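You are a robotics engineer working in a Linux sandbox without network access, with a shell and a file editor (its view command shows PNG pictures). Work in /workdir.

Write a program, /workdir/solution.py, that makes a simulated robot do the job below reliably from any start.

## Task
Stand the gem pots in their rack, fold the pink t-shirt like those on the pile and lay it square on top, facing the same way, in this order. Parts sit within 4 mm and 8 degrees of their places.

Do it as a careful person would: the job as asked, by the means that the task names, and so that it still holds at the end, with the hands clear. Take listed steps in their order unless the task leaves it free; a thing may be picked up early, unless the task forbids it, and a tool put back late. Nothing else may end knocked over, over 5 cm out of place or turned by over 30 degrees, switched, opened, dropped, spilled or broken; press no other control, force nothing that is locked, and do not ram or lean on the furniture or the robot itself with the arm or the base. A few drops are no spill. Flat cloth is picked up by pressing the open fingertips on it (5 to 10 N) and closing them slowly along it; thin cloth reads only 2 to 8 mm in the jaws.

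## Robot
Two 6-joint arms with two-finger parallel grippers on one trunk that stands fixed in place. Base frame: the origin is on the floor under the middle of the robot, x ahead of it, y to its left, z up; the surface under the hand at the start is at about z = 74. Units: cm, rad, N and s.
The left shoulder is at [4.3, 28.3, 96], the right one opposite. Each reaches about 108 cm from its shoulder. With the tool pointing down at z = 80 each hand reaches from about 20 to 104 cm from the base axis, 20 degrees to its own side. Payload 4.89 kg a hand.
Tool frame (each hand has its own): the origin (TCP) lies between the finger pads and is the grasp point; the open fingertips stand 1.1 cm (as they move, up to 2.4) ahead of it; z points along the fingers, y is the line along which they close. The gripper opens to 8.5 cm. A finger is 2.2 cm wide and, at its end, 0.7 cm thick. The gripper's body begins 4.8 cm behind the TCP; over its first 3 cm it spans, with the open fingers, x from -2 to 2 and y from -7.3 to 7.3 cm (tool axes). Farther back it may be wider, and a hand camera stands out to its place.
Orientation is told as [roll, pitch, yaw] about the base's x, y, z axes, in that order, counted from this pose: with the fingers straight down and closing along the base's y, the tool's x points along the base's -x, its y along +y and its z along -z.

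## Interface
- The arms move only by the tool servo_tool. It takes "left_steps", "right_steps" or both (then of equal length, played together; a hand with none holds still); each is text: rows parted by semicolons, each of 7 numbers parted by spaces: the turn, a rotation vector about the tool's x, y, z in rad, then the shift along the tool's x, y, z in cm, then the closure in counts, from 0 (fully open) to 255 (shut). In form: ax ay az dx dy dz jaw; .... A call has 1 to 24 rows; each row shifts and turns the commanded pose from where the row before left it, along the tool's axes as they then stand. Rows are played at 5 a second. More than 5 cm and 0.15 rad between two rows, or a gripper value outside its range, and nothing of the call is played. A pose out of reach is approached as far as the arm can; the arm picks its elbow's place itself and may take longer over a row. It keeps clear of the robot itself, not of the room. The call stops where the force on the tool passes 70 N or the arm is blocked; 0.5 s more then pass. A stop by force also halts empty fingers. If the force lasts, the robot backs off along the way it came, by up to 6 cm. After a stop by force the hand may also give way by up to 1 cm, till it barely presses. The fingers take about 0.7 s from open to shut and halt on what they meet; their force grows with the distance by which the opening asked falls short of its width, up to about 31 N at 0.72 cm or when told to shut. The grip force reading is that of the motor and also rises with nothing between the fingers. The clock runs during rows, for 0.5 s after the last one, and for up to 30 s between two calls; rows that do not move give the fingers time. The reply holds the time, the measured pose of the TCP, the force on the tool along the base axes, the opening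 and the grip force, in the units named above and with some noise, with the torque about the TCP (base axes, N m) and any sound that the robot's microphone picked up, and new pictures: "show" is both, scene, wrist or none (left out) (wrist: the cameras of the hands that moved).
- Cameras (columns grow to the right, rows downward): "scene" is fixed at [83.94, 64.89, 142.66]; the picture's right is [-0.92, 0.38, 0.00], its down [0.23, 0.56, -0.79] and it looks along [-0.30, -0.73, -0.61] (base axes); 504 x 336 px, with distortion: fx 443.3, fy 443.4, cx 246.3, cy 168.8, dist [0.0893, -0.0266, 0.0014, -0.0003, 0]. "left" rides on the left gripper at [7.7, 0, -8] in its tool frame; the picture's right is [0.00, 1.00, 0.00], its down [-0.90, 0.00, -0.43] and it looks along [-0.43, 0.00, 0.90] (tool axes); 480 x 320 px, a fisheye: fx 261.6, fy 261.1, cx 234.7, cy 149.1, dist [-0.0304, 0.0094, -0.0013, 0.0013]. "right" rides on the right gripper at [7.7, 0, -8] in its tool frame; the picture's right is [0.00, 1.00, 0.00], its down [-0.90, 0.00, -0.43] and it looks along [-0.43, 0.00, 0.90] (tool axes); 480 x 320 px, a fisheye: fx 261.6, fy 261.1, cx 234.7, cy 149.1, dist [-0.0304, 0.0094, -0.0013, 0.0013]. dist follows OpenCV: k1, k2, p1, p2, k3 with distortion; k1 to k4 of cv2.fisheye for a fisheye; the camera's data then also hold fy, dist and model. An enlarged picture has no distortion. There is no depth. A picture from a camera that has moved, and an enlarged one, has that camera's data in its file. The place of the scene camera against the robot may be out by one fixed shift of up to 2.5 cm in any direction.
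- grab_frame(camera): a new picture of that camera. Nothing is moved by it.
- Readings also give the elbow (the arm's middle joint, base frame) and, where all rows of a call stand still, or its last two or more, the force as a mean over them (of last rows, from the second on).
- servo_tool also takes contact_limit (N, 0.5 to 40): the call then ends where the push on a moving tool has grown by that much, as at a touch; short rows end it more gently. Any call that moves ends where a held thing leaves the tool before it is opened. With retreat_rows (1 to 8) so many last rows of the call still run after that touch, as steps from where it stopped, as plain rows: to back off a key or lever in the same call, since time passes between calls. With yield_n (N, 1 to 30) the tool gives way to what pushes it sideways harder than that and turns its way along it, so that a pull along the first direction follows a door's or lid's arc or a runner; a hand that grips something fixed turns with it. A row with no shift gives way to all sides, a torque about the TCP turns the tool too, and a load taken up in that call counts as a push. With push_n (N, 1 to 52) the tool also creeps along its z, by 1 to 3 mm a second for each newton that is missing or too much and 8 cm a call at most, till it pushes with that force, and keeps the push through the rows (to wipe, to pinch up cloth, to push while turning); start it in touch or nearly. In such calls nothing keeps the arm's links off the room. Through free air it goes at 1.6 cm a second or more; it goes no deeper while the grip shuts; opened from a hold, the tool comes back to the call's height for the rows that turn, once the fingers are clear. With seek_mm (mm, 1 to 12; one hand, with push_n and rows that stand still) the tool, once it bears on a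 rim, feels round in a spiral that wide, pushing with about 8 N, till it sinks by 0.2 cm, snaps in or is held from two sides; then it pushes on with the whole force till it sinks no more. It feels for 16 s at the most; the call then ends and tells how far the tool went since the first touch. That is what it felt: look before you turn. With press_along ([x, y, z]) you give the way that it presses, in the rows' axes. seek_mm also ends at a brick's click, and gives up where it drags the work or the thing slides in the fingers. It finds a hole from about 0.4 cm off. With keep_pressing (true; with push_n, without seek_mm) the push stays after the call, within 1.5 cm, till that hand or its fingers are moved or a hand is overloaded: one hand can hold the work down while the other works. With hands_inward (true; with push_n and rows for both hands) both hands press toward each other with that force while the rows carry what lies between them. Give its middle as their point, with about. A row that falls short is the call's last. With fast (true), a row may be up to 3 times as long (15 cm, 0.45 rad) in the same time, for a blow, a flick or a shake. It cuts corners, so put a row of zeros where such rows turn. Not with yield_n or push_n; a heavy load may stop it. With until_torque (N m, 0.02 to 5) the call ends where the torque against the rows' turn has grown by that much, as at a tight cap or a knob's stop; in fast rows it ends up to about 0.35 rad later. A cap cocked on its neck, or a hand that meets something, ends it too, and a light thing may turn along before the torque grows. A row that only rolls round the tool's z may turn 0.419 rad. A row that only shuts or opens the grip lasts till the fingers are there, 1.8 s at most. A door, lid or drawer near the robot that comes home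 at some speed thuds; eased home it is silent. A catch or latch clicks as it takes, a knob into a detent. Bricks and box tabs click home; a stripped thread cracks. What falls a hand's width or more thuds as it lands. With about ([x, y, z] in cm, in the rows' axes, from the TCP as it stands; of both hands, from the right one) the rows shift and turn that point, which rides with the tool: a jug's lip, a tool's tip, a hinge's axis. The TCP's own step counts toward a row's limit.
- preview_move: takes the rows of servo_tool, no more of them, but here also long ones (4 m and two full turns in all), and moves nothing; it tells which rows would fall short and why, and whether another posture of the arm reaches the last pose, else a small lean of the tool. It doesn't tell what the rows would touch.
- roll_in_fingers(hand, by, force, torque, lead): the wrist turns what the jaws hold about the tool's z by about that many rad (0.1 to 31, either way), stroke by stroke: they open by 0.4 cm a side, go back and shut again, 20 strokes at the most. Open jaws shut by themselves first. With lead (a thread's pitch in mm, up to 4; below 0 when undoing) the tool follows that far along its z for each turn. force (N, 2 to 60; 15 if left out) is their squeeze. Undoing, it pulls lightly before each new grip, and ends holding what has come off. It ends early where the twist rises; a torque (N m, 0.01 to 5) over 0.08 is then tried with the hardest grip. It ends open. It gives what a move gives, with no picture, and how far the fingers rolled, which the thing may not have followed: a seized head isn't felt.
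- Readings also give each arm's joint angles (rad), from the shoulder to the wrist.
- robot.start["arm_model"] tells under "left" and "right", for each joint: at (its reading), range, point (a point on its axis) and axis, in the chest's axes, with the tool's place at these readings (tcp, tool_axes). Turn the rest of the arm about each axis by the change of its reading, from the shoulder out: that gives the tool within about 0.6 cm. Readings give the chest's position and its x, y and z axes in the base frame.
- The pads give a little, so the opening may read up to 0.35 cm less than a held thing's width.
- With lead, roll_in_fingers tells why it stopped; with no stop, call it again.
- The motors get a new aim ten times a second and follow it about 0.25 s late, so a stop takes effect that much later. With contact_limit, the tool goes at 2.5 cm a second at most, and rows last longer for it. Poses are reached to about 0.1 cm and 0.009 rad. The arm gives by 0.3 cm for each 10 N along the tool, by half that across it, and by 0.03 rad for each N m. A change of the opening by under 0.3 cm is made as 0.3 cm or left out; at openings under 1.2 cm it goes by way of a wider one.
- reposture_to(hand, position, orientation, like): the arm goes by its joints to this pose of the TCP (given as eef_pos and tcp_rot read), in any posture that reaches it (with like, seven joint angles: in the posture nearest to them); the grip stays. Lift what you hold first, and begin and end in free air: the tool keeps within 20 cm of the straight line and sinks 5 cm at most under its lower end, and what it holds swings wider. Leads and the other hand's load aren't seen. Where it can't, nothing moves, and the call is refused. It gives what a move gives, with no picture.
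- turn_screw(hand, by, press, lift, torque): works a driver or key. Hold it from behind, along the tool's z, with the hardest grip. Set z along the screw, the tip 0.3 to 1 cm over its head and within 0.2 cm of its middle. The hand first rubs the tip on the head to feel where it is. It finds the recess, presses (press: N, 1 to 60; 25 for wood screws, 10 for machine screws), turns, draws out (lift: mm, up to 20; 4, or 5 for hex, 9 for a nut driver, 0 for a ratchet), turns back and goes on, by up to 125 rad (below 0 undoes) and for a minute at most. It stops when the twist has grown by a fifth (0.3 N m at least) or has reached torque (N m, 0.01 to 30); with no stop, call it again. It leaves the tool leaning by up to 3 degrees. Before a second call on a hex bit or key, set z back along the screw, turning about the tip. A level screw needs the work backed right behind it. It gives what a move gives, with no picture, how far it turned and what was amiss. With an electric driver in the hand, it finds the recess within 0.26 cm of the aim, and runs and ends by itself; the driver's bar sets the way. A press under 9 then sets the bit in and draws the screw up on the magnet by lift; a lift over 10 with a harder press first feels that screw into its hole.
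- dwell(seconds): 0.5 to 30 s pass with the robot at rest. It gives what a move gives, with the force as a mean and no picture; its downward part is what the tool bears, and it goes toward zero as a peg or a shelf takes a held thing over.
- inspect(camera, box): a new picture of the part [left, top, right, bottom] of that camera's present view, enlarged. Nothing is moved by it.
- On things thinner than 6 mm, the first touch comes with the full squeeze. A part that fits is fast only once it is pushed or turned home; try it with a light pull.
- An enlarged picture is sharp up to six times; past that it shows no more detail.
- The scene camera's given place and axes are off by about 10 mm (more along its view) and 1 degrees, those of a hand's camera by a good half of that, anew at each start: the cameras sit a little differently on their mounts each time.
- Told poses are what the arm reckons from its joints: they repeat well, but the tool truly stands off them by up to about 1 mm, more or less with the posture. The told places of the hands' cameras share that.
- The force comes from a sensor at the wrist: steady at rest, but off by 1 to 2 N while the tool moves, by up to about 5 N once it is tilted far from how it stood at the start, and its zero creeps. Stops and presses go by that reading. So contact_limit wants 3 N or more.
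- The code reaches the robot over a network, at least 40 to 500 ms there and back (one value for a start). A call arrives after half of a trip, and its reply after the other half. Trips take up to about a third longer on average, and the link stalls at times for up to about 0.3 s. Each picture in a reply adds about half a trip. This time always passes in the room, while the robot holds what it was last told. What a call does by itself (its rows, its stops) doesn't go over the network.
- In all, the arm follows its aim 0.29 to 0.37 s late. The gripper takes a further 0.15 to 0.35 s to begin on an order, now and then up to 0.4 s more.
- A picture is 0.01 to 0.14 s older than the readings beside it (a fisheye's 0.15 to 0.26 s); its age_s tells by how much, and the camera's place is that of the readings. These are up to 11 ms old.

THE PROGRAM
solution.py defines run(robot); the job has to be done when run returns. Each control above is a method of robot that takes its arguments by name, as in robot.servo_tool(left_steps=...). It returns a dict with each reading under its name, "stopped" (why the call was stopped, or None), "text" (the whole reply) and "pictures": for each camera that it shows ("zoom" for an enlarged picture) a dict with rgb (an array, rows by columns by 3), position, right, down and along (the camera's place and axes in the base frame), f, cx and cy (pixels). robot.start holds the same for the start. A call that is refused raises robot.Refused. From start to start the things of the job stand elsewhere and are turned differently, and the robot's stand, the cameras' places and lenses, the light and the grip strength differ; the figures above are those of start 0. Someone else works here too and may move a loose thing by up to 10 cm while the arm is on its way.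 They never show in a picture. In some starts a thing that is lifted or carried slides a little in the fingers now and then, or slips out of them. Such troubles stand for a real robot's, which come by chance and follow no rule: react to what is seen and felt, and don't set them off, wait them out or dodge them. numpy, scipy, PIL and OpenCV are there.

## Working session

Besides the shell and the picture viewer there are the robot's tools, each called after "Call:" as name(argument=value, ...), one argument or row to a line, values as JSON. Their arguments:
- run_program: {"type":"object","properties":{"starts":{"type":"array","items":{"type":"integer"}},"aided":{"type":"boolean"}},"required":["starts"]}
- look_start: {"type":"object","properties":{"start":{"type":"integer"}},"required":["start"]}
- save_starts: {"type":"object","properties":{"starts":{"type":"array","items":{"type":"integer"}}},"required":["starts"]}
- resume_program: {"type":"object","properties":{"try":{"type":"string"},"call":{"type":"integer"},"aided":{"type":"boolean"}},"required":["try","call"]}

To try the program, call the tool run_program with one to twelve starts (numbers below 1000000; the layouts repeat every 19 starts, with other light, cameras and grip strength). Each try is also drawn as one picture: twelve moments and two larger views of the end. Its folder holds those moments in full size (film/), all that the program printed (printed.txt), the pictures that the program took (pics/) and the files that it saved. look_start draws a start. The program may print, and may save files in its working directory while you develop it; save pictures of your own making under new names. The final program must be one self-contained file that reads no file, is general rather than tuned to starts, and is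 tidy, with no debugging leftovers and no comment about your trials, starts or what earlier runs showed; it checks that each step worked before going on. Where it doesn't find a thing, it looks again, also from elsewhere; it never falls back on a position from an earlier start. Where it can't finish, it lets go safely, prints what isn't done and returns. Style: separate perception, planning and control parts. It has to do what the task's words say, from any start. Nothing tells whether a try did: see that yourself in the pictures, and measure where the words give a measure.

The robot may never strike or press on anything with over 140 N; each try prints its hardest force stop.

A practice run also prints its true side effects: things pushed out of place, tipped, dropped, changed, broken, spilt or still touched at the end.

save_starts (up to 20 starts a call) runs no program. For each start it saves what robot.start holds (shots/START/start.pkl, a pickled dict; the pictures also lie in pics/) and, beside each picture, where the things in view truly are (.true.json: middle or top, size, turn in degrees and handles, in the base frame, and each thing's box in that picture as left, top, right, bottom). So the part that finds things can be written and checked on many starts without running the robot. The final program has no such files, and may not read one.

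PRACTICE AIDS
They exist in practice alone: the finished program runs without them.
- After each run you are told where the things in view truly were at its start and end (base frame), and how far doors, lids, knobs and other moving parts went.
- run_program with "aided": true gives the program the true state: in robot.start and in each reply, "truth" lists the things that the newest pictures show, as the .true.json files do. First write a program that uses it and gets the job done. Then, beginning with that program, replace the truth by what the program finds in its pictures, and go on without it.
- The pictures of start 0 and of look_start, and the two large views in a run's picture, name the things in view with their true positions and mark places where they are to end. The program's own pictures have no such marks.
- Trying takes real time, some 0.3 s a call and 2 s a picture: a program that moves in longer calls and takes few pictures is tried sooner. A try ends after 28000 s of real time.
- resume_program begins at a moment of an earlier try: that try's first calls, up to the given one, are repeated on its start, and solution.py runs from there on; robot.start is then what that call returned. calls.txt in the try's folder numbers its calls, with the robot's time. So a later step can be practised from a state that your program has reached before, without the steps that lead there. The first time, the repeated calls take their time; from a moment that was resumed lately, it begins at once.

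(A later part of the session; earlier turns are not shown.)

```bash
cd /workdir; cat src/a_head.py src/b_see.py
```

```text
"""Stand the gem pots in their rack, then spread, fold and stack the pink t-shirt.

Parts of this file: geometry, perception (pictures to places), planning (places to
poses), control (poses to robot calls) and the job itself. Units: cm, rad, N.
"""
import re
from collections import namedtuple
from itertools import product

import cv2
import numpy as np
from scipy.optimize import least_squares
from scipy.spatial import cKDTree
from scipy.spatial.transform import Rotation

HANDS = ("left", "right")
OTHER = {"left": "right", "right": "left"}
SIDE = {"left": 1.0, "right": -1.0}
UP = np.array([0.0, 0.0, 1.0])

# The robot.
FINGERS_DOWN = np.diag([-1.0, 1.0, -1.0])
FULL_OPENING = 8.5
TIP = 2.4                       # from the TCP to the fingertips, jaws nearly shut
HALF_FINGER, FINGER_END = 1.1, 0.7
CAMERA_AT = np.array([7.7, 0.0, -8.0])
CAMERA_TILT = 0.444
ARM_BASE = {"left": np.array([6.0, 42.0, 96.0]), "right": np.array([6.0, -42.0, 96.0])}
ARM_OFFSET, WRIST_LINK, HAND_LENGTH, ARM_LENGTH = 13.4, 10.0, 24.2, 80.0
NOMINAL_TABLE = 74.0

# The things of the job.
LID_RADIUS, LID_THICKNESS, LID_MIDDLE, POT_MIDDLE = 2.0, 0.92, 3.33, 1.9
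RACK_HALF, RACK_HEIGHT = np.array([10.0, 3.4]), 1.7
WELLS, WELL_RADIUS, WELL_FLOOR = (-6.8, 0.0, 6.8), 2.02, 0.6
PILE_HEIGHT = 3.8

# The flat shirt: u runs from the collar to the hem, v across.
SHIRT_LENGTH, HALF_BODY, SHIRT_AREA = 42.3, 15.5, 1440.0
PRINT_SIZE, PRINT_TO_SEAM, PRINT_TO_TOP, COLLAR_RADIUS = 9.0, 7.7, 15.0, 5.5
SLEEVE_TIP, CUFF_END, ARMPIT = (10.3, 23.7), (18.8, 19.3), (18.3, 15.9)
HALF_OUTLINE = [(1.0, 0.0), (0.0, 4.5), (1.3, 5.8), (4.3, 12.8), SLEEVE_TIP, CUFF_END,
                ARMPIT, (SHIRT_LENGTH, HALF_BODY)]
SHIRT_OUTLINE = np.array(HALF_OUTLINE + [(u, -v) for u, v in HALF_OUTLINE[:0:-1]])


class Trouble(Exception):
    """A step did not work; the text says how."""


MISHAPS = (Trouble, ValueError, IndexError, TypeError)      # the last three: an outline too odd to measure


# --------------------------------------------------------------------------- geometry

def heading(angle):
    return np.array([np.cos(angle), np.sin(angle)])


def bearing(vector):
    return float(np.arctan2(vector[1], vector[0]))


def wrap(angle):
    return (angle + np.pi) % (2 * np.pi) - np.pi


def length(vector):
    return np.linalg.norm(vector, axis=-1)


def unit(vector):
    return np.asarray(vector, float) / max(length(vector), 1e-9)


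def at_height(xy, z):
    xy = np.asarray(xy, float)[..., :2]
    return np.concatenate([xy, np.full(xy.shape[:-1] + (1,), z)], axis=-1)


def turn(rotation_vector):
    return Rotation.from_rotvec(rotation_vector).as_matrix()


def fingers_down(yaw, lean=0.0):
    """Tool axes: the camera lies behind `yaw`, and the fingers lean forward by `lean`."""
    return turn(UP * yaw) @ turn([0.0, -lean, 0.0]) @ FINGERS_DOWN


def leaned(axes, toward, angle):
    """Tool axes with the fingers swung toward a level direction."""
    return turn(np.cross(at_height(toward, 0.0), UP) * angle) @ axes


class Frame(namedtuple("Frame", "x y angle")):
    """A place and direction on the table."""

    @property
    def origin(self):
        return np.array([self.x, self.y])

    @property
    def axes(self):
        return np.array([heading(self.angle), heading(self.angle + np.pi / 2)])

    def out(self, points):
        return np.asarray(points, float) @ self.axes + self.origin

    def into(self, points):
        return (np.asarray(points, float) - self.origin) @ self.axes.T


def box_corners(half):
    return np.array([(1, 1), (-1, 1), (-1, -1), (1, -1)]) * np.asarray(half, float)


def along_outline(polygon, spacing):
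    """Evenly spaced points on a closed polygon."""
    closed = np.vstack([polygon, polygon[:1]])
    run = np.concatenate([[0.0], np.cumsum(length(np.diff(closed, axis=0)))])
    stops = np.arange(0.0, run[-1], spacing)
    return np.column_stack([np.interp(stops, run, closed[:, k]) for k in (0, 1)])


def box_distance(frame, half, points):
    """How far points lie outside a rectangle; negative inside."""
    excess = np.abs(frame.into(points)) - half
    return length(np.maximum(excess, 0.0)) + np.minimum(excess.max(axis=-1), 0.0)


# ------------------------------------------------------------------------- perception

class View:
    """An enlarged hand-camera picture, with the camera's mounting error taken out."""

    def __init__(self, picture, mount, wood):
        self.picture, self.wood = picture, wood
        self.told_position = np.array(picture["position"], float)
        self.told_axes = np.column_stack([picture[k] for k in ("right", "down", "along")])
        self.position = self.told_position + self.told_axes @ mount[:3]
        self.axes = self.told_axes @ turn(mount[3:])

    def local(self, points):
        """Points in the camera's axes: right, down, along."""
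        return (np.asarray(points, float) - self.position) @ self.axes

    def plan(self, centre, half, z, scale):
        """The picture as a map of the level plane at height z, `scale` pixels to a cm."""
        steps = np.arange(-half, half, 1.0 / scale)
        grid = np.stack(np.meshgrid(centre[0] + steps, centre[1] + steps, indexing="ij"), -1)
        local = self.local(at_height(grid, z))
        slopes = local[..., :2] / np.maximum(local[..., 2:], 1e-3)
        rgb = np.asarray(self.picture["rgb"], np.float32)
        pixels = (slopes * self.picture["f"] + [self.picture["cx"], self.picture["cy"]])
        pixels = pixels.astype(np.float32)
        shrink = self.picture["f"] / length(at_height(centre, z) - self.position) / scale
        rgb = cv2.GaussianBlur(rgb, (0, 0), max(0.7, 0.4 * shrink))
        logs = np.log(cv2.remap(rgb, pixels[..., 0], pixels[..., 1], cv2.INTER_LINEAR) + 4.0)
        tone = np.dstack([logs[..., 0] - logs[..., 1], logs[..., 2] - logs[..., 1], logs[..., 1]])
        inside = np.all((pixels > 1) & (pixels < np.array(rgb.shape[1::-1]) - 2), axis=-1)
        on_hand = (slopes[..., 1] > 0.15) & (tone[..., 0] - self.wood[0] < -0.1) & (
            tone[..., 1] - self.wood[1] < 0.5) & (tone[..., 2] - self.wood[2] < -0.1)
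        on_hand = morph(morph(on_hand, cv2.MORPH_OPEN, 1), cv2.MORPH_DILATE, 0.4 * scale)
        return Plan(tone - self.wood.astype(np.float32), inside & ~on_hand, grid, scale)


class Plan:
    """A map of colours relative to the table's wood: log red/green, blue/green, green."""

    def __init__(self, tone, seen, grid, scale):
        self.tone, self.seen, self.grid, self.scale = tone, seen, grid, scale
        self.red, self.blue, self.light = tone[..., 0], tone[..., 1], tone[..., 2]

    def to_table(self, pixels):
        return np.asarray(pixels, float)[..., ::-1] / self.scale + self.grid[0, 0]

    def to_pixels(self, points):
        return ((np.asarray(points, float) - self.grid[0, 0]) * self.scale)[..., ::-1]

    def sample(self, layer, points):
        pixels = self.to_pixels(points).astype(np.float32)
        flat = pixels.reshape(1, -1, 2)
        values = cv2.remap(layer.astype(np.float32), flat[..., 0], flat[..., 1], cv2.INTER_LINEAR)
        return values.reshape(pixels.shape[:-1])

    def outlines(self, mask, least_area):
        """Outlines of the mask's patches on the table, the largest first."""
        found, _ = cv2.findContours(mask.astype(np.uint8), cv2.RETR_EXTERNAL, cv2.CHAIN_APPROX_NONE)
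        found = [c for c in found if cv2.contourArea(c) >= least_area * self.scale ** 2]
        return [self.to_table(c[:, 0]) for c in sorted(found, key=cv2.contourArea, reverse=True)]

    def fill(self, polygon):
        mask = np.zeros(self.seen.shape, np.uint8)
        cv2.fillPoly(mask, [np.round(self.to_pixels(polygon) * 8).astype(np.int32)], 1, shift=3)
        return mask.astype(bool)

    def purple(self):
        return self.seen & (self.blue > 0.8) & (self.blue - self.red > 0.72)

    def pink(self):
        mask = (self.blue > 0.18) & (self.blue + 1.2 * self.red > 0.25) & (self.blue - self.red < 0.68)
        return morph(self.seen & mask, cv2.MORPH_OPEN, 0.3 * self.scale)

    def green(self):
        mask = (self.red < -0.33) & (self.blue > 0.0) & (self.blue < 0.45)
        return morph(self.seen & mask, cv2.MORPH_OPEN, 0.3 * self.scale)

    def grey(self):
        return self.seen & (self.red < -0.15) & (self.red > -0.42) & (self.blue > 0.22)

    def bare(self):
        return self.seen & (np.abs(self.red) < 0.13) & (self.blue > -0.16) & (self.blue < 0.27)


def morph(mask, operation, radius):
    size = 2 * max(1, int(round(radius))) + 1
    disc = cv2.getStructuringElement(cv2.MORPH_ELLIPSE, (size, size))
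    return cv2.morphologyEx(mask.astype(np.uint8), operation, disc).astype(bool)


def area_and_middle(outline):
    moments = cv2.moments(outline.astype(np.float32))
    return moments["m00"], np.array([moments["m10"], moments["m01"]]) / max(moments["m00"], 1e-9)


def hull(outline):
    return cv2.convexHull(outline.astype(np.float32))[:, 0].astype(float)


def wood_tone(plan):
    """The commonest brown of a map, as an offset to the tone it was drawn with."""
    brown = plan.seen & (plan.red - plan.blue > 0.55) & (plan.red - plan.blue < 1.1)
    return np.median(plan.tone[brown if brown.any() else plan.seen], axis=0)


Lid = namedtuple("Lid", "xy z round")


def fit_lid(view, xy, z, free):
    """Lay an upright lid's silhouette on the purple patch near xy; `free` frees its height."""
    plan = view.plan(xy, 5.0, z, 24)
    purple = plan.purple()
    if not purple.any():
        return None
    depth = np.exp(plan.light) * (np.exp(plan.blue) + 2.0 * np.exp(plan.red) - 3.0)
    mask = (depth > 0.4 * np.median(depth[purple])) & morph(purple, cv2.MORPH_DILATE, 6)
    patches = plan.outlines(morph(mask, cv2.MORPH_OPEN, 4), 2.0)
    if not patches:
        return None
    patch = min(patches, key=lambda patch: length(patch.mean(axis=0) - xy))
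    normals = heading(np.linspace(0.0, 2 * np.pi, 48, endpoint=False))
    extents = (patch @ normals).max(axis=0) + 0.5 / plan.scale
    nadir, camera_z = view.position[:2], view.position[2]
    # Seen steeply, the lid's shaded side is too narrow and dark to count in full.
    slant = length(patch.mean(axis=0) - nadir) / (camera_z - z)
    rim_heights = LID_THICKNESS * np.array([[0.5], [0.5 - min(slant / 0.65, 1.0)]])

    def misfit(values):
        scales = (camera_z - z) / (camera_z - values[2] - rim_heights)
        rims = nadir @ normals + scales * ((values[:2] - nadir) @ normals + LID_RADIUS)
        return np.append(rims.max(axis=0) - extents, (values[2] - z) * (0.002 if free else 10.0))

    best = least_squares(misfit, [*patch.mean(axis=0), z], loss="cauchy", f_scale=0.04).x
    errors = np.abs(misfit(best)[:-1])
    return Lid(best[:2], best[2], np.percentile(errors, 70) < (0.12 if free else 0.35))


def find_lids(view, centre, half, z, free=False):
    """The purple lids in a view; they are taken to be at height z unless that is `free`."""
    rough = view.plan(centre, half, z, 4)
    patches = rough.outlines(morph(rough.purple(), cv2.MORPH_CLOSE, 1), 2.5)
    lids = [fit_lid(view, patch.mean(axis=0), z, free) for patch in patches]
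    return [lid for lid in lids if lid is not None]


Fallen = namedtuple("Fallen", "grip to_base lying")


def find_fallen_pot(view, xy, z):
    """A pot that is not upright: where to grip it, the way from its lid to its base, and whether it lies."""
    def nearest(mask, least_area):
        outlines = plan.outlines(mask, least_area)
        return [outline for outline in outlines if length(outline.mean(axis=0) - xy) < 3.5][:1]

    plan = view.plan(xy, 7.0, z, 10)
    for outline in nearest(morph(morph(plan.purple() | plan.grey(), cv2.MORPH_CLOSE, 2), cv2.MORPH_OPEN, 5), 8.0):
        area, middle = area_and_middle(outline)
        lid = plan.fill(outline) & plan.purple()
        if area < 25.0 and 0.0 < lid.sum() < 0.55 * area * plan.scale ** 2:
            to_base = unit(middle - plan.grid[lid].mean(axis=0))
            return Fallen(middle - 0.8 * to_base, to_base, True)
    # A pot that is propped on something leans along the narrow way of its lid.
    for outline in nearest(morph(plan.purple(), cv2.MORPH_CLOSE, 2), 2.0):
        return Fallen(area_and_middle(outline)[1], np.linalg.eigh(np.cov(outline.T))[1][:, 0], False)
    return None


def calibrate(sightings, pots):
    """Fit both cameras' mounting errors and the lids' places to sightings of the lids.

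    A sighting is (hand, view, pot number, where its lid was seen in the camera's axes).
    """
    def misfit(values):
        mounts, places = values[:12].reshape(2, 6), values[12:].reshape(-1, 3)
        terms = [(mounts / ([0.5] * 3 + [0.01] * 3)).ravel(), ((places - pots) / (5.0, 5.0, 0.15)).ravel()]
        for hand, view, number, seen in sightings:
            mount = mounts[HANDS.index(hand)]
            position = view.told_position + view.told_axes @ mount[:3]
            local = (places[number] - position) @ view.told_axes @ turn(mount[3:])
            terms.append((local[:2] - seen[:2] * local[2] / seen[2]) / (0.02 + 0.0007 * local[2]))
            terms.append([(local[2] - seen[2]) / (0.0005 * local[2] ** 2)])
        return np.concatenate(terms)

    best = least_squares(misfit, np.append(np.zeros(12), pots), loss="soft_l1", f_scale=2.0, x_scale="jac").x
    return dict(zip(HANDS, best[:12].reshape(2, 6))), best[12:].reshape(-1, 3)


def find_table(plan):
    """The table's near edge (least x), far edge and left edge (greatest y)."""
    top = morph(plan.bare() | plan.pink(), cv2.MORPH_OPEN, 2.0 * plan.scale)
    beyond = plan.seen & ~top

    def edge(first, second, axis):
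        """The line with the most pixels of `first` just before it and `second` just after."""
        first, second = np.moveaxis(first, axis, 0), np.moveaxis(second, axis, 0)
        counts = np.convolve((first[:-3] & second[3:]).sum(axis=1), np.ones(3) / 3, "same")
        found = plan.grid[0, 0, axis] + (counts.argmax() + 1.5) / plan.scale
        return found if counts.max() > 20.0 * plan.scale else None

    return edge(beyond, top, 0), edge(top, beyond, 0), edge(top, beyond, 1)


def rack_edges():
    """Points on the edges of the rack's top, with normals that point onto the top."""
    points, normals = [], []
    for sign in (1, -1):
        for u in np.linspace(-9.4, 9.4, 24):
            points.append((u, sign * RACK_HALF[1]))
            normals.append((0, -sign))
        for v in np.linspace(-2.8, 2.8, 10):
            points.append((sign * RACK_HALF[0], v))
            normals.append((-sign, 0))
    for u in WELLS:
        for angle in np.linspace(0, 2 * np.pi, 16, endpoint=False):
            points.append((u, 0) + WELL_RADIUS * heading(angle))
            normals.append(heading(angle))
    return np.array(points, float), np.array(normals, float)


def guess_rack(view, centre, half, z):
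    """The best match of a pale wooden bar with three holes."""
    plan = view.plan(centre, half + 12.0, z, 2)
    wooden = plan.seen & (plan.red > -0.24) & (plan.red < 0.1) & (np.abs(plan.blue) < 0.25)
    weight = cv2.GaussianBlur(wooden.astype(np.float32), (0, 0), 14) + 1e-3
    around = cv2.GaussianBlur(plan.light * wooden, (0, 0), 14) / weight
    pale = np.clip((plan.light - around) / 0.35 - plan.red / 0.14 - 0.8, -1.0, 1.0)
    pale = np.where(wooden, pale, np.where(plan.seen & ~plan.purple(), -1.0, 0.0)).astype(np.float32)
    steps = np.arange(-24, 25) / 2.0
    grid = np.stack(np.meshgrid(steps, steps, indexing="ij"), -1)
    best = (-np.inf, None)
    for angle in np.arange(0.0, np.pi, np.pi / 36):
        frame = Frame(0.0, 0.0, angle)
        outside = box_distance(frame, RACK_HALF, grid)
        in_well = np.min([length(frame.into(grid) - (u, 0)) for u in WELLS], axis=0) < WELL_RADIUS
        top, ring = (outside < -0.2) & ~in_well, (outside > 0.6) & (outside < 2.0)
        pattern = (top / top.sum() - ring / ring.sum()).astype(np.float32)
        _, score, _, corner = cv2.minMaxLoc(cv2.matchTemplate(pale, pattern, cv2.TM_CCORR))
        if score > best[0]:
            best = (score, Frame(*plan.to_table(np.add(corner, 24)), angle))
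    return best[1] if best[0] > 0.7 else None


def fit_rack(view, guess, z):
    """Lay the rack's edges on those in the view; None if too few of them agree."""
    plan = view.plan(guess.origin, 13.0, z, 16)
    usable = morph(plan.seen & (plan.blue < 0.3), cv2.MORPH_ERODE, 3)
    points, normals = rack_edges()
    nadir, frame, scale = view.position[:2], guess, 1.0
    for reach in (0.9, 0.5, 0.3):
        offsets = np.arange(-reach, reach + 0.01, 0.02)
        probes = nadir + (frame.out(points[:, None] + normals[:, None] * offsets[:, None]) - nadir) / scale
        step = (normals @ frame.axes)[:, None] * 0.08
        rise = plan.sample(plan.light, probes + step) - plan.sample(plan.light, probes - step)
        rise *= plan.sample(usable, probes) > 0.99
        good = rise.max(axis=1) > 0.08
        if good.sum() < 25:
            return None
        found = probes[np.arange(len(points)), rise.argmax(axis=1)][good]

        def misfit(values):
            local = Frame(*values[:3]).into(nadir + (found - nadir) * values[3])
            return np.append(np.sum((local - points[good]) * normals[good], axis=1), 2.0 * (values[3] - 1.0))

        *values, scale = least_squares(misfit, [*frame, scale], loss="cauchy", f_scale=0.05).x
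        frame = Frame(*values)
    agreeing = normals[good][np.abs(misfit([*frame, scale])[:-1]) < 0.12]
    return frame if np.linalg.eigvalsh(agreeing.T @ agreeing)[0] > 10.0 else None


def find_rack(view, centre, half, z):
    guess = guess_rack(view, centre, half, z)
    return None if guess is None else fit_rack(view, guess, z)


Packet = namedtuple("Packet", "frame half")


def fit_packet(outline, facing):
    """The rectangle round a folded shirt, its first axis within 45 degrees of `facing`."""
    points = along_outline(outline, 0.25)
    angle = facing + (np.radians(cv2.minAreaRect(points.astype(np.float32))[2]) - facing
                      + np.pi / 4) % (np.pi / 2) - np.pi / 4
    local = Frame(*area_and_middle(outline)[1], angle).into(points)
    flanks = [local[(np.abs(local[:, 0]) < 0.7 * local[:, 0].max()) & (sign * local[:, 1] > 0)]
              for sign in (1, -1)]
    angle += np.mean([np.arctan(np.polyfit(*flank.T, 1)[0]) for flank in flanks])
    local = Frame(0.0, 0.0, angle).into(points)
    low, high = np.percentile(local, [1.0, 99.0], axis=0)
    return Packet(Frame(*Frame(0.0, 0.0, angle).out((low + high) / 2), angle), (high - low) / 2)


def find_pile(view, centre, half, z):
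    """The top shirt of the pile, its first axis toward the collar."""
    plan = view.plan(centre, half, z, 6)
    for outline in plan.outlines(morph(plan.green(), cv2.MORPH_CLOSE, 3), 220.0):
        corners = cv2.boxPoints(cv2.minAreaRect(outline.astype(np.float32)))
        packet = fit_packet(outline, bearing(max(np.diff(corners[:3], axis=0), key=length)))
        if not 7.0 < packet.half[1] < packet.half[0] < 14.0:
            continue
        inside = plan.fill(outline)
        across = np.linspace(-0.9, 0.9, 30) * packet.half[1]
        filled = [plan.sample(inside, packet.frame.out([(end * (packet.half[0] - 0.8), v) for v in across])).mean()
                  for end in (1, -1)]
        # The collar's end is the ragged one; the fold at the other end is straight.
        angle = packet.frame.angle + (np.pi if filled[0] > filled[1] else 0.0)
        return Packet(Frame(*packet.frame.origin, wrap(angle)), packet.half)
    return None
```

```bash
cd /workdir; cat src/c_cloth.py src/d_plan.py
```

```text
Cloth = namedtuple("Cloth", "plan mask outline area middle whole")
Tip = namedtuple("Tip", "xy inward bulk")


def find_cloth(view, centre, half, z):
    """The pink shirt's silhouette on the plane at height z."""
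    plan = view.plan(centre, half, z, 5)
    outlines = plan.outlines(morph(plan.pink(), cv2.MORPH_CLOSE, 3), 110.0)
    if not outlines:
        return None
    mask = plan.fill(outlines[0])
    rim = morph(mask, cv2.MORPH_DILATE, 0.8 * plan.scale) & ~mask
    whole = (rim & ~plan.seen).sum() < 1.5 * plan.scale ** 2
    return Cloth(plan, mask, along_outline(outlines[0], 0.3), *area_and_middle(outlines[0]), whole)


def tip_at(cloth, xy):
    """A point of the outline, with the direction into the cloth and the area of cloth near it."""
    offsets = cloth.plan.grid[cloth.mask] - xy
    return Tip(xy, unit(offsets[length(offsets) < 5.0].mean(axis=0)),
               np.sum(length(offsets) < 8.0) / cloth.plan.scale ** 2)


def find_tips(cloth):
    """The corners that stick out of the silhouette, those farthest from its middle first."""
    points, reach = cloth.outline, 13
    before, after = np.roll(points, reach, axis=0) - points, np.roll(points, -reach, axis=0) - points
    sharpness = np.sum(before * after, axis=1) / (length(before) * length(after) + 1e-9)
    on_hull = cKDTree(along_outline(hull(points), 0.3)).query(points)[0] < 0.4
    corners = []
    for index in np.argsort(-sharpness):
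        if corners and sharpness[index] < -0.65:
            break
        if on_hull[index] and all(length(points[index] - corner) > 5.0 for corner in corners):
            corners.append(points[index])
    corners.sort(key=lambda corner: -length(corner - cloth.middle))
    return [tip_at(cloth, corner) for corner in corners]


def find_hem(cloth):
    """The shirt's frame as told by a hem that lies straight, and the misfit of that hem."""
    depth, best = 12.0, (None, np.inf)
    for angle in np.arange(-np.pi, np.pi, np.pi / 120):
        local = Frame(0.0, 0.0, angle).into(cloth.outline)
        end = np.percentile(local[:, 0], 93)
        band = local[local[:, 0] > end - depth]
        middle = np.mean(np.percentile(band[:, 1], [10, 90]))
        frame = Frame(*Frame(0.0, 0.0, angle).out((end - SHIRT_LENGTH, middle)), angle)
        gaps = box_distance(Frame(end - 50.0, middle, 0.0), (50.0, HALF_BODY), band)
        misfit = np.sqrt(np.mean(gaps ** 2))
        if misfit < best[1]:
            best = (frame, misfit)
    return best


def fit_shirt(cloth, guess):
    """Lay the flat shirt's outline on the silhouette; gives its frame and each point's gap."""
    pattern, tree = along_outline(SHIRT_OUTLINE, 0.7), cKDTree(cloth.outline)
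    firm = (np.abs(pattern[:, 1]) < HALF_BODY + 0.5) & (pattern[:, 0] < SHIRT_LENGTH - 0.1)

    def misfit(values):
        return tree.query(Frame(*values).out(pattern[firm]))[0]

    frame = Frame(*least_squares(misfit, guess, loss="cauchy", f_scale=0.6, x_scale=[1, 1, 0.05]).x)
    return frame, pattern, tree.query(frame.out(pattern))[0]


def lies_flat(cloth, guess):
    """The shirt's frame if its body lies spread, else None; the sleeves may be rumpled."""
    def on_sleeve(points):
        return (np.abs(points[:, 1]) > HALF_BODY - 4.5) & (points[:, 0] < ARMPIT[0] + 6.0)

    frame, pattern, gaps = fit_shirt(cloth, guess)
    allowed = np.where(pattern[:, 0] > SHIRT_LENGTH - 3.0, 3.2, 1.8)
    local = frame.into(cloth.outline)
    strays = cKDTree(pattern).query(local)[0]
    fits = np.all((gaps < allowed) | on_sleeve(pattern)) and np.all(strays < np.where(on_sleeve(local), 5.0, 3.5))
    return frame if fits else None


def find_print(cloth):
    """The points of the pale print that show on the cloth; only the front has one."""
    inner = morph(cloth.mask, cv2.MORPH_ERODE, cloth.plan.scale)
    cloth_red = np.median(cloth.plan.red[cloth.mask])
    return cloth.plan.grid[inner & (cloth.plan.red < cloth_red - 0.13)]


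def is_face_up(cloth):
    return len(find_print(cloth)) > 2.0 * cloth.plan.scale ** 2


def flank(cloth, frame, side, first, last):
    """The points of one side's edge between two stations, as (u, distance from the middle)."""
    local = frame.into(cloth.outline) * (1.0, side)
    stations = np.arange(first, last, 1.0)
    slices = [local[np.abs(local[:, 0] - u) < 0.5] for u in stations]
    return np.array([points[points[:, 1].argmax()] for points in slices if len(points)])


def end_points(outline, packet, end):
    """The outermost points at one end of a packet, a finger's width in from its left and right."""
    local = packet.frame.into(outline) * (end, 1.0)
    near = local[(local[:, 0] > packet.half[0] - 10.0) & (local[:, 0] < packet.half[0] - 4.0)]
    points = []
    for side in (1.0, -1.0):
        across = np.median(near[side * near[:, 1] > 0, 1]) - side * 2.3
        points.append((end * local[np.abs(local[:, 1] - across) < HALF_FINGER, 0].max(), across))
    return packet.frame.out(points)


def misplacement(packet, pile):
    """How far a packet's corners would move if it were set square on the pile."""
    corners = box_corners(pile.half)
    return length(packet.frame.out(corners) - pile.frame.out(corners)).max()


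def collar_offset(cloth, packet, print_station):
    """How far the dark seam of the collar lies off the packet's middle line."""
    plan = cloth.plan
    dark = np.clip(cv2.GaussianBlur(plan.light, (0, 0), 0.6 * plan.scale) - plan.light, -0.05, 0.08)
    dark *= morph(cloth.mask, cv2.MORPH_ERODE, 0.4 * plan.scale)
    seam = COLLAR_RADIUS * ((1.0, 0.0) - heading(np.linspace(-1.2, 1.2, 25)).T)
    spots = np.array(list(product(print_station + PRINT_TO_SEAM + np.arange(-0.7, 0.8, 0.2), np.arange(-5, 5, 0.2))))
    return spots[sum(plan.sample(dark, packet.frame.out(spots + point)) for point in seam).argmax(), 1]


def flaw_of(cloth, packet, pile, leeway):
    """What is wrong with the folded shirt on the pile, or None; `leeway` eases the finer points."""
    local = pile.frame.into(cloth.outline)
    if np.abs(np.array([local.max(axis=0), -local.min(axis=0)]) - pile.half).max() > 2.5:
        return "does not lie within its edges"
    uncovered = cloth.plan.green() & (box_distance(*pile, cloth.plan.grid) < 8.0)
    if uncovered.sum() > 0.2 * cloth.mask.sum():
        return "does not cover the one below"
    if np.abs(packet.half - pile.half).max() > 1.45:
        return "is not of the others' size"
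    creased_corners = packet.frame.out(box_corners(packet.half)[1:3])
    if cloth.area < 0.8 * 4 * np.prod(packet.half) or cKDTree(cloth.outline).query(creased_corners)[0].max() > 3.0:
        return "is not square"
    if not is_face_up(cloth):
        return "is not face up"
    low, high = np.percentile(packet.frame.into(find_print(cloth)), [2.0, 98.0], axis=0)
    station, offset = (low + high) / 2
    if np.any(high - low < 0.8 * PRINT_SIZE) or abs(offset) > 2.5:
        return "does not show its front smooth and in the middle"
    if abs(collar_offset(cloth, packet, station)) > 1.9 + leeway:
        return "does not have its collar in the middle"
    if packet.frame.into(cloth.outline)[:, 0].max() - station > PRINT_TO_TOP + 1.2 + leeway:
        return "has its hem sticking out"
    return None


# --------------------------------------------------------------------------- planning

Pose = namedtuple("Pose", "position axes opening")
Room = namedtuple("Room", "z near far left rack pile")
Pinch = namedtuple("Pinch", "xy yaw lean")

PARKED = {hand: Pose(np.array([45.0, 47.0 * SIDE[hand], 108.0]), FINGERS_DOWN, FULL_OPENING)
          for hand in HANDS}
LEANS = np.arange(0.0, 0.56, 0.05)              # with the camera on the low side of the hand
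FAR_LEANS = -np.arange(0.6, 0.81, 0.1)          # with the camera on its high side
LOWEST_FOREARM = NOMINAL_TABLE + 11.5           # its axis, for it to clear the pots and the pile
EASY_REACH = 97.0               # from the arm's base to a pinch, with a moderate lean
CARRY_HEIGHT = 46.0             # of the fingertips, with the shirt hanging from them
FOLD_ALLOWANCE = 2.0            # cloth that a crease and a pinch use up
PRESSED_PACKET = 0.8            # the thickness of the halved shirt under a fingertip
TRAILING = 0.6                  # lean of the fingers toward the robot, which keeps the wrists off it
SCOOP_SWEEP = 3.2               # how far the outer fingertips sweep toward the packet
FOLD_BITE = 1.25                # from an edge to the pinch that folds it in


def forearm_end(hand, position, axes):
    """Where the forearm ends for a pose: how far out from the arm's base, and how far above it."""
    wrist = position - HAND_LENGTH * axes[:, 2] - ARM_BASE[hand]
    swing = np.arcsin(min(ARM_OFFSET / max(length(wrist[:2]), 1e-6), 1.0))
    outward = at_height(heading(bearing(wrist) + SIDE[hand] * swing), 0.0)
    link = unit(np.cross(axes[:, 2], np.cross(UP, outward)))
    end = wrist - WRIST_LINK * link
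    return end @ outward, end[2]


def within_reach(hand, position, axes):
    return np.hypot(*forearm_end(hand, position, axes)) < ARM_LENGTH


def fingertip_lead(opening):
    """How far the fingertips stand ahead of the TCP; they swing forward as the jaws shut."""
    return TIP - 5.67 + np.sqrt(5.7 ** 2 - (opening / 2 - 0.59) ** 2)


def tip_pose(tip, axes, opening):
    return Pose(np.asarray(tip, float) - TIP * axes[:, 2], axes, opening)


def reaching(hand, tip, axes, opening):
    """The pose that puts the fingertips at a point, leaning outward no more than needed."""
    outward = unit((np.asarray(tip) - ARM_BASE[hand])[:2])
    for lean in np.arange(0.0, 1.0, 0.02):
        pose = tip_pose(tip, leaned(axes, outward, lean), opening)
        out, up = forearm_end(hand, pose.position, pose.axes)
        if np.hypot(out, up) < ARM_LENGTH or ARM_BASE[hand][2] + up < LOWEST_FOREARM:
            break
    return pose


def looking(hand, point, height, opening, yaw=0.0, lean=-0.15):
    """A pose with the camera over a point, or as near to that as the arm gets."""
    outward = unit((np.asarray(point) - ARM_BASE[hand])[:2])
    for back in np.arange(0.0, height, 1.0):
        axes = leaned(fingers_down(yaw, lean), outward, np.arctan(back / height))
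        position = point + at_height(-back * outward, height) - axes @ CAMERA_AT
        if within_reach(hand, position, axes):
            break
    return Pose(position, axes, opening)


def distance_from_base(hand, points):
    return length(np.asarray(points, float)[..., :2] - ARM_BASE[hand][:2])


def free_space(room, points):
    """How far points lie from the rack and the pile, and inside the table's edges."""
    points = np.asarray(points, float)
    return np.min([box_distance(room.rack, RACK_HALF, points),
                   box_distance(room.pile.frame, room.pile.half + 1.0, points),
                   points[..., 0] - room.near, room.far - points[..., 0],
                   room.left - points[..., 1], points[..., 1] - room.pile.frame.y], axis=0)


def wells_of(rack):
    return rack.out([(u, 0.0) for u in WELLS])


def peering(lean):
    """How far past a well the hand goes for its camera to see the well behind a held pot."""
    return max(4.0 - 14.0 * lean, 0.0)


def plan_pot(room, pot, well, others):
    """The hand, the lean of its fingers and its yaws at the pot and at the well."""
    yaws = np.arange(-1.5, 1.51, 0.1)

    def crowding(yaw):
        fingers = pot + np.outer([-4.5, 4.5], heading(yaw + np.pi / 2))
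        gaps = [box_distance(room.rack, RACK_HALF, fingers),
                box_distance(room.pile.frame, room.pile.half + 1.0, fingers)]
        gaps += [length(fingers - other) - LID_RADIUS for other in others]
        return max(3.0 - np.min(gaps), 0.0) + 0.2 * abs(yaw)

    def hidden(yaw):
        return abs(np.cos(yaw - room.rack.angle)) + 0.4 * abs(yaw)

    def reaches(hand, xy, yaw, lean):
        ahead = xy + peering(lean) * heading(yaw)
        return within_reach(hand, at_height(ahead, room.z + 13.0), fingers_down(yaw, lean))

    for lean in LEANS:
        for hand in sorted(HANDS, key=lambda hand: distance_from_base(hand, [pot, well]).max()):
            at_pot, at_well = ([yaw for yaw in yaws if reaches(hand, xy, yaw, lean)] for xy in (pot, well))
            if at_pot and at_well:
                return hand, lean, min(at_pot, key=crowding), min(at_well, key=hidden)
    raise Trouble("a pot or its well is out of reach")


def plan_righting(room, pot, spot):
    """The hand, its pose at a fallen pot, and its pose over a spot with that pot nearly upright.

    A pot that is only propped, or that the fingers cannot lean far enough for, is just brought to the spot.
    """
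    hands = sorted(HANDS, key=lambda hand: distance_from_base(hand, [pot.grip, spot]).max())
    swings = [(0.55, 1.35), (0.8, 1.35)] * pot.lying + [(0.0, 0.0), (-0.45, 0.0), (0.45, 0.0)]
    for (lean, swing), hand, flip in product(swings, hands, (1, -1)):
        yaw, leans = bearing(flip * pot.to_base), flip * np.array([lean, lean - swing])
        grips = at_height([pot.grip, spot], room.z + POT_MIDDLE)
        poses = [Pose(grip - 1.1 * axes[:, 2], axes, 7.0)
                 for grip, axes in zip(grips, (fingers_down(yaw, lean) for lean in leans))]
        if abs(yaw) < 2.2 and leans.max() <= LEANS[-1] and all(
                within_reach(hand, pose.position + UP * 9.0, pose.axes) for pose in poses):
            yield hand, *poses


def pinch_poses(pinches, z, opening):
    return {hand: tip_pose(at_height(pinch.xy, z), fingers_down(pinch.yaw, pinch.lean), opening)
            for hand, pinch in pinches.items()}


def pinch_options(hand, xy, across, z):
    """A few distinct ways to pinch at a point, each with its cost; the jaws close near to `across`."""
    options = []
    for ideal, leans in product(wrap(bearing(across) + np.array([-0.5, 0.5]) * np.pi),
                                (LEANS, LEANS[LEANS > 0.34], FAR_LEANS)):
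        ways = sorted((2.0 * abs(twist) + max(lean, -3.0 * lean) + 0.2 * abs(ideal + twist), ideal + twist, lean)
                      for twist, lean in product(np.arange(-1.35, 1.36, 0.15), leans))
        for cost, yaw, lean in ways:
            pose = tip_pose(at_height(xy, z + 3.0), fingers_down(yaw, lean), 0.0)
            if abs(yaw) < 2.5 and within_reach(hand, pose.position, pose.axes):
                options.append((cost, Pinch(xy, yaw, lean)))
                break
    return options


def ways_to_pinch(sharings, z):
    """All ways to pinch, the best first. A sharing gives each hand a spot: point, closing direction."""
    ways = []
    for sharing in sharings:
        for options in product(*(pinch_options(hand, *spot, z) for hand, spot in sharing.items())):
            costs, pinches = zip(*options)
            cost, way = sum(costs), dict(zip(sharing, pinches))
            if len(way) == 2:
                # The hands had better not cross, nor have their cameras between them.
                span = way["left"].xy - way["right"].xy
                crowded = sum(min(-SIDE[hand] * heading(way[hand].yaw) @ unit(span), 0.0) for hand in HANDS)
                cost += -unit(span)[1] - 15.0 * crowded / length(span)
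            ways.append((cost, way))
    return [way for _, way in sorted(ways, key=lambda way: way[0])]


def either_way(spots):
    return [dict(zip(HANDS, spots)), dict(zip(HANDS, spots[::-1]))]


def bite(tip, depth):
    """The spot where a tip of the cloth is pinched."""
    return tip.xy + depth * tip.inward, tip.inward


def first_tip(tips, middle, tried, goal):
    """Of the untried tips that stick out farthest, the one nearest to where it is to go."""
    tips = [tip for tip in tips if distance_from_base("left", tip.xy) < EASY_REACH + 3.0]
    tips = [tip for tip in tips if all(length(tip.xy - old) > 8.0 for old in tried)] or tips
    if not tips:
        raise Trouble("the shirt is out of reach")
    farthest = max(length(tip.xy - middle) for tip in tips)
    return min((tip for tip in tips if length(tip.xy - middle) > farthest - 1.5),
               key=lambda tip: length(tip.xy - goal))


def neighbouring_tips(tips, released):
    """The tip that hung lowest in the last lay, and one a shirt's width from it; or None."""
    across = heading(bearing(released[1] - released[0]) + np.pi / 2)
    lowest = max(tips, key=lambda tip: abs((tip.xy - released[0]) @ across))
    partners = [tip for tip in tips if 27.0 < length(tip.xy - lowest.xy) < 36.0]
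    untouched = [tip for tip in partners if length(np.array(released) - tip.xy).min() > 10.0]
    return [lowest, min(untouched or partners, key=lambda tip: tip.bulk)] if partners else None


def plan_place(room, shapes, duties, angles):
    """The frame where shapes (outline, margin, weight) have room and duties (hand, point, weight) are in reach."""
    xs, ys = np.arange(room.near, room.near + 40.0, 1.0), np.arange(room.pile.frame.y, room.left, 1.0)
    origins = np.stack(np.meshgrid(xs, ys, indexing="ij"), -1).reshape(-1, 1, 2)
    best = (np.inf, None)
    for angle in angles:
        turned = Frame(0.0, 0.0, angle)
        cost = 4.0 * abs(angle - np.median(angles))
        for outline, margin, weight in shapes:
            points = along_outline(outline, 2.5)
            points = np.vstack([points, (points + points.mean(axis=0))[::2] / 2])
            space = free_space(room, origins + turned.out(points)).min(axis=1)
            cost = cost + weight * np.maximum(margin - space, 0.0)
        for hand, point, weight in duties:
            distance = distance_from_base(hand, origins[:, 0] + turned.out(point))
            strain = np.maximum(distance - EASY_REACH, 0.0)
            cost = cost + weight * strain * (1.0 + strain / 4.0) + 0.02 * distance
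        if cost.min() < best[0]:
            best = (cost.min(), Frame(*origins[cost.argmin(), 0], angle))
    return best[1]


def rectangle(first, last, half_width):
    return np.array([(first, half_width), (last, half_width), (last, -half_width), (first, -half_width)])


def place_for_dragging(room):
    """Where the left hand draws the shirt out, the trailing end at the origin."""
    run = rectangle(0.0, 46.0, 11.0)
    return plan_place(room, [(run, 4.0, 20.0), (run, 8.0, 0.15)], [("right", (0.0, 0.0), 3.0)],
                      np.pi / 2 + np.arange(-3, 4) * 0.1)


def place_for_opening(room):
    """Where both hands lay the shirt out by two tips, the trailing edge at the origin."""
    body, sleeves = rectangle(0.0, 40.0, HALF_BODY), rectangle(20.0, 40.0, 22.0)
    return plan_place(room, [(body, 4.0, 20.0), (sleeves, 2.0, 20.0), (body, 8.0, 0.15)],
                      [(hand, (36.0, 20.0 * SIDE[hand]), 1.0) for hand in HANDS], np.arange(-4, 5) * 0.1)


def place_for_folding(room):
    """Where the flat shirt is folded, the collar at the origin."""
    body = rectangle(0.0, SHIRT_LENGTH + 2.0, HALF_BODY)
    shapes = [(body, 2.5, 30.0), (body, 4.0, 3.0), (body, 8.0, 0.15),
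              (SHIRT_OUTLINE, 1.5, 30.0), (SHIRT_OUTLINE, 4.0, 3.0)]
    duties = [("right", (SHIRT_LENGTH, -7.0), 3.0), ("left", (SHIRT_LENGTH, -14.0), 3.0), ("right", (12.0, 21.0), 0.05)]
    return plan_place(room, shapes, duties, np.arange(-6, 7) * 0.05)


def place_for_turning(room):
    """Where the shirt is laid crosswise, so that the hands can change corners."""
    body = rectangle(0.0, SHIRT_LENGTH + 2.0, HALF_BODY)
    duties = [("right", (SHIRT_LENGTH, 14.0), 3.0), ("right", (0.0, -14.0), 1.0)]
    return plan_place(room, [(body, 1.5, 20.0), (body, 4.0, 1.0)], duties, -1.5 + np.arange(-2, 3) * 0.1)


class Hold(namedtuple("Hold", "offsets yaws leans")):
    """Hands that carry cloth together: each one's offset across, yaw and lean in a moving frame."""

    def poses(self, frame, z, lean=0.0):
        """`lean` swings the fingers toward the frame's first axis."""
        return {hand: reaching(hand, at_height(frame.out((0.0, offset)), z),
                               leaned(fingers_down(frame.angle + self.yaws[hand], self.leans[hand]),
                                      frame.axes[0], lean), 0.0)
                for hand, offset in self.offsets.items()}

    def widened(self, by):
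        return self._replace(offsets={hand: offset + SIDE[hand] * by / 2 for hand, offset in self.offsets.items()})

    @property
    def width(self):
        return self.offsets["left"] - self.offsets["right"]


def hold_of(pinches):
    """The hold that two pinches make, and its frame; the left hand is on its left."""
    span = pinches["left"].xy - pinches["right"].xy
    frame = Frame(*(pinches["right"].xy + span / 2), wrap(bearing(span) - np.pi / 2))
    return Hold({hand: SIDE[hand] * length(span) / 2 for hand in HANDS},
                {hand: pinches[hand].yaw - frame.angle for hand in HANDS},
                {hand: pinches[hand].lean if length(span) < 20.0 else 0.0 for hand in HANDS}), frame


def shifted(frame, u, v=0.0):
    return Frame(*frame.out((u, v)), frame.angle)


def carrying(hold, stations):
    """Poses along stations (frame, height, lean), close enough to keep the hands' spacing."""
    values = np.array([(*frame, z, lean) for frame, z, lean in stations])
    values[:, 2] = np.unwrap(values[:, 2])
    steps = []
    for first, last in zip(values[:-1], values[1:]):
        change = np.abs(last - first)
        count = int(np.ceil(max(length(change[[0, 1, 3]]) / 4.0, change[[2, 4]].max() / 0.12, 1.0)))
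        steps.extend(np.linspace(first, last, count + 1)[1:])
    return [hold.poses(Frame(*step[:3]), *step[3:]) for step in steps]


def lifting(start, above, z, level=0.0):
    """The stations that lift cloth off the table, or a level over it, till it hangs at another frame."""
    return [(start, z + level, 0.0), (start, z + 8.0 + 6.0 * level, 0.0), (above, z + CARRY_HEIGHT, 0.0)]


def laying(goal, run, z, end_height):
    """The stations that lay hanging cloth down from a frame's origin along its first axis."""
    return [(goal, z + CARRY_HEIGHT, 0.0), (goal, z + min(run, 41.0), 0.0), (shifted(goal, run), z + end_height, 0.0)]


def standing_out(cloth, frame, side, limit):
    """Where to take the sleeve and the hem of a side, as far as they are not folded in."""
    edge = flank(cloth, frame, side, 3.0, SHIRT_LENGTH + 2.0)
    out = edge[edge[:, 1] > limit]
    stations = []
    if np.any(out[:, 0] < 21.0):
        sleeve = out[out[:, 0] < 21.0]
        stations.append(min(sleeve[sleeve[:, 1].argmax(), 0] + 0.3, sleeve[-1, 0]))
    if np.any(out[:, 0] > 27.0):
        stations.append(out[-1, 0] - 1.8)
    if len(out) and not stations:
        stations.append(out[:, 0].mean())
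    return [frame.out((u, side * (np.interp(u, *edge.T) - FOLD_BITE))) for u in stations]


def folding_arc(pinches, crease, z, rise, bunching):
    """Poses that carry pinched cloth in an arc over a crease, along that frame's first axis.

    Jaws that close askew to that axis bunch up a share of the cloth, so their way is shorter.
    """
    steps = []
    for share in np.linspace(0.0, 1.0, 9)[1:]:
        step = {}
        for hand, pinch in pinches.items():
            way = max(-2 * crease.into(pinch.xy)[0] - FOLD_ALLOWANCE, 2.0)
            way *= 1.0 - bunching * (abs(heading(pinch.yaw) @ crease.axes[0]) > 0.35)
            height = z + 0.2 + min(0.15 * way, rise) * share + 0.4 * way * np.sin(np.pi * share)
            tip = at_height(pinch.xy + crease.axes[0] * way * (1.0 - np.cos(np.pi * share)) / 2, height)
            step[hand] = reaching(hand, tip, fingers_down(pinch.yaw, pinch.lean), 0.0)
        steps.append(step)
    return steps


def scooping(hold, frame, z, inward):
    """Poses that shut the jaws on a packet's edge, tilted so that the outer fingertips sweep the table.

    The inner fingertips start `inward` of the frame, and draw the hem along as they close.
    """
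    steps, opening = [], SCOOP_SWEEP + inward
    for gap in [*np.linspace(opening, 1.4, 9), 0.0]:
        slope = PRESSED_PACKET / (max(gap, 1.4) + FINGER_END)
        height = PRESSED_PACKET - slope * max(gap, 1.4) / 2 + fingertip_lead(gap) - TIP
        poses = hold.poses(shifted(frame, gap * (inward / opening - 0.5)), z + height, np.arcsin(slope))
        steps.append({hand: pose._replace(opening=gap) for hand, pose in poses.items()})
    return steps


def onto_pile(start, hanging, pile, z):
    """The stations that lift a packet by its collar end and draw it over the pile's near edge.

    It is left a little short, so that a stroke over its top can draw it home.
    """
    top, edge = z + PILE_HEIGHT + 0.4, -pile.half[0] - 3.5
    high = top + hanging + 7.0
    arc = np.linspace((0.0, -0.25, hanging - 1.0, -TRAILING), (2.0, np.pi / 2, hanging, 0.0), 8)
    lay = [(shifted(pile.frame, edge + radius * np.sin(angle)), top + radius * np.cos(angle) + gap, lean)
           for gap, angle, radius, lean in arc]
    lift = [(shifted(start, hanging * (1.0 - np.cos(angle))), z + hanging * np.sin(angle), 0.0)
            for angle in np.linspace(0.0, np.pi / 2, 4)]
    lift = [(start, z + PRESSED_PACKET, 0.35), *lift[1:], (lift[-1][0], high, 0.0), (lay[0][0], high, -TRAILING)]
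    return lift, lift[-1:] + lay


def brushing(pile, z):
    """Poses whose fingertips skim along the stacked shirt and tip over a collar that stands up."""
    axes = fingers_down(pile.frame.angle, -0.3)
    return [tip_pose(at_height(pile.frame.out((u, 0.0)), z + PILE_HEIGHT + height), axes, 5.0)
            for u, height in ((1.5, 10.0), (1.5, 4.8), (5.5, 2.8), (9.0, 1.8), (10.0, 5.0), (10.0, 10.0))]


STROKING = Hold({"left": 6.3, "right": -6.3}, {"left": -np.pi / 2, "right": np.pi / 2}, {"left": 0.15, "right": 0.15})


def stroke_between(packet, pile, smoothing):
    """The frames where a stroke that slides a packet home starts and ends.

    The cloth gives before it slides, so the stroke overshoots; one that starts nearer the
    collar also draws the top layer smooth.
    """
    change = np.subtract(pile.frame, packet.frame) * (1.0 + 1.0 / misplacement(packet, pile))
    ahead = 3.5 if smoothing else 0.0
    return shifted(packet.frame, ahead), shifted(Frame(*np.add(packet.frame, change)), ahead)
```

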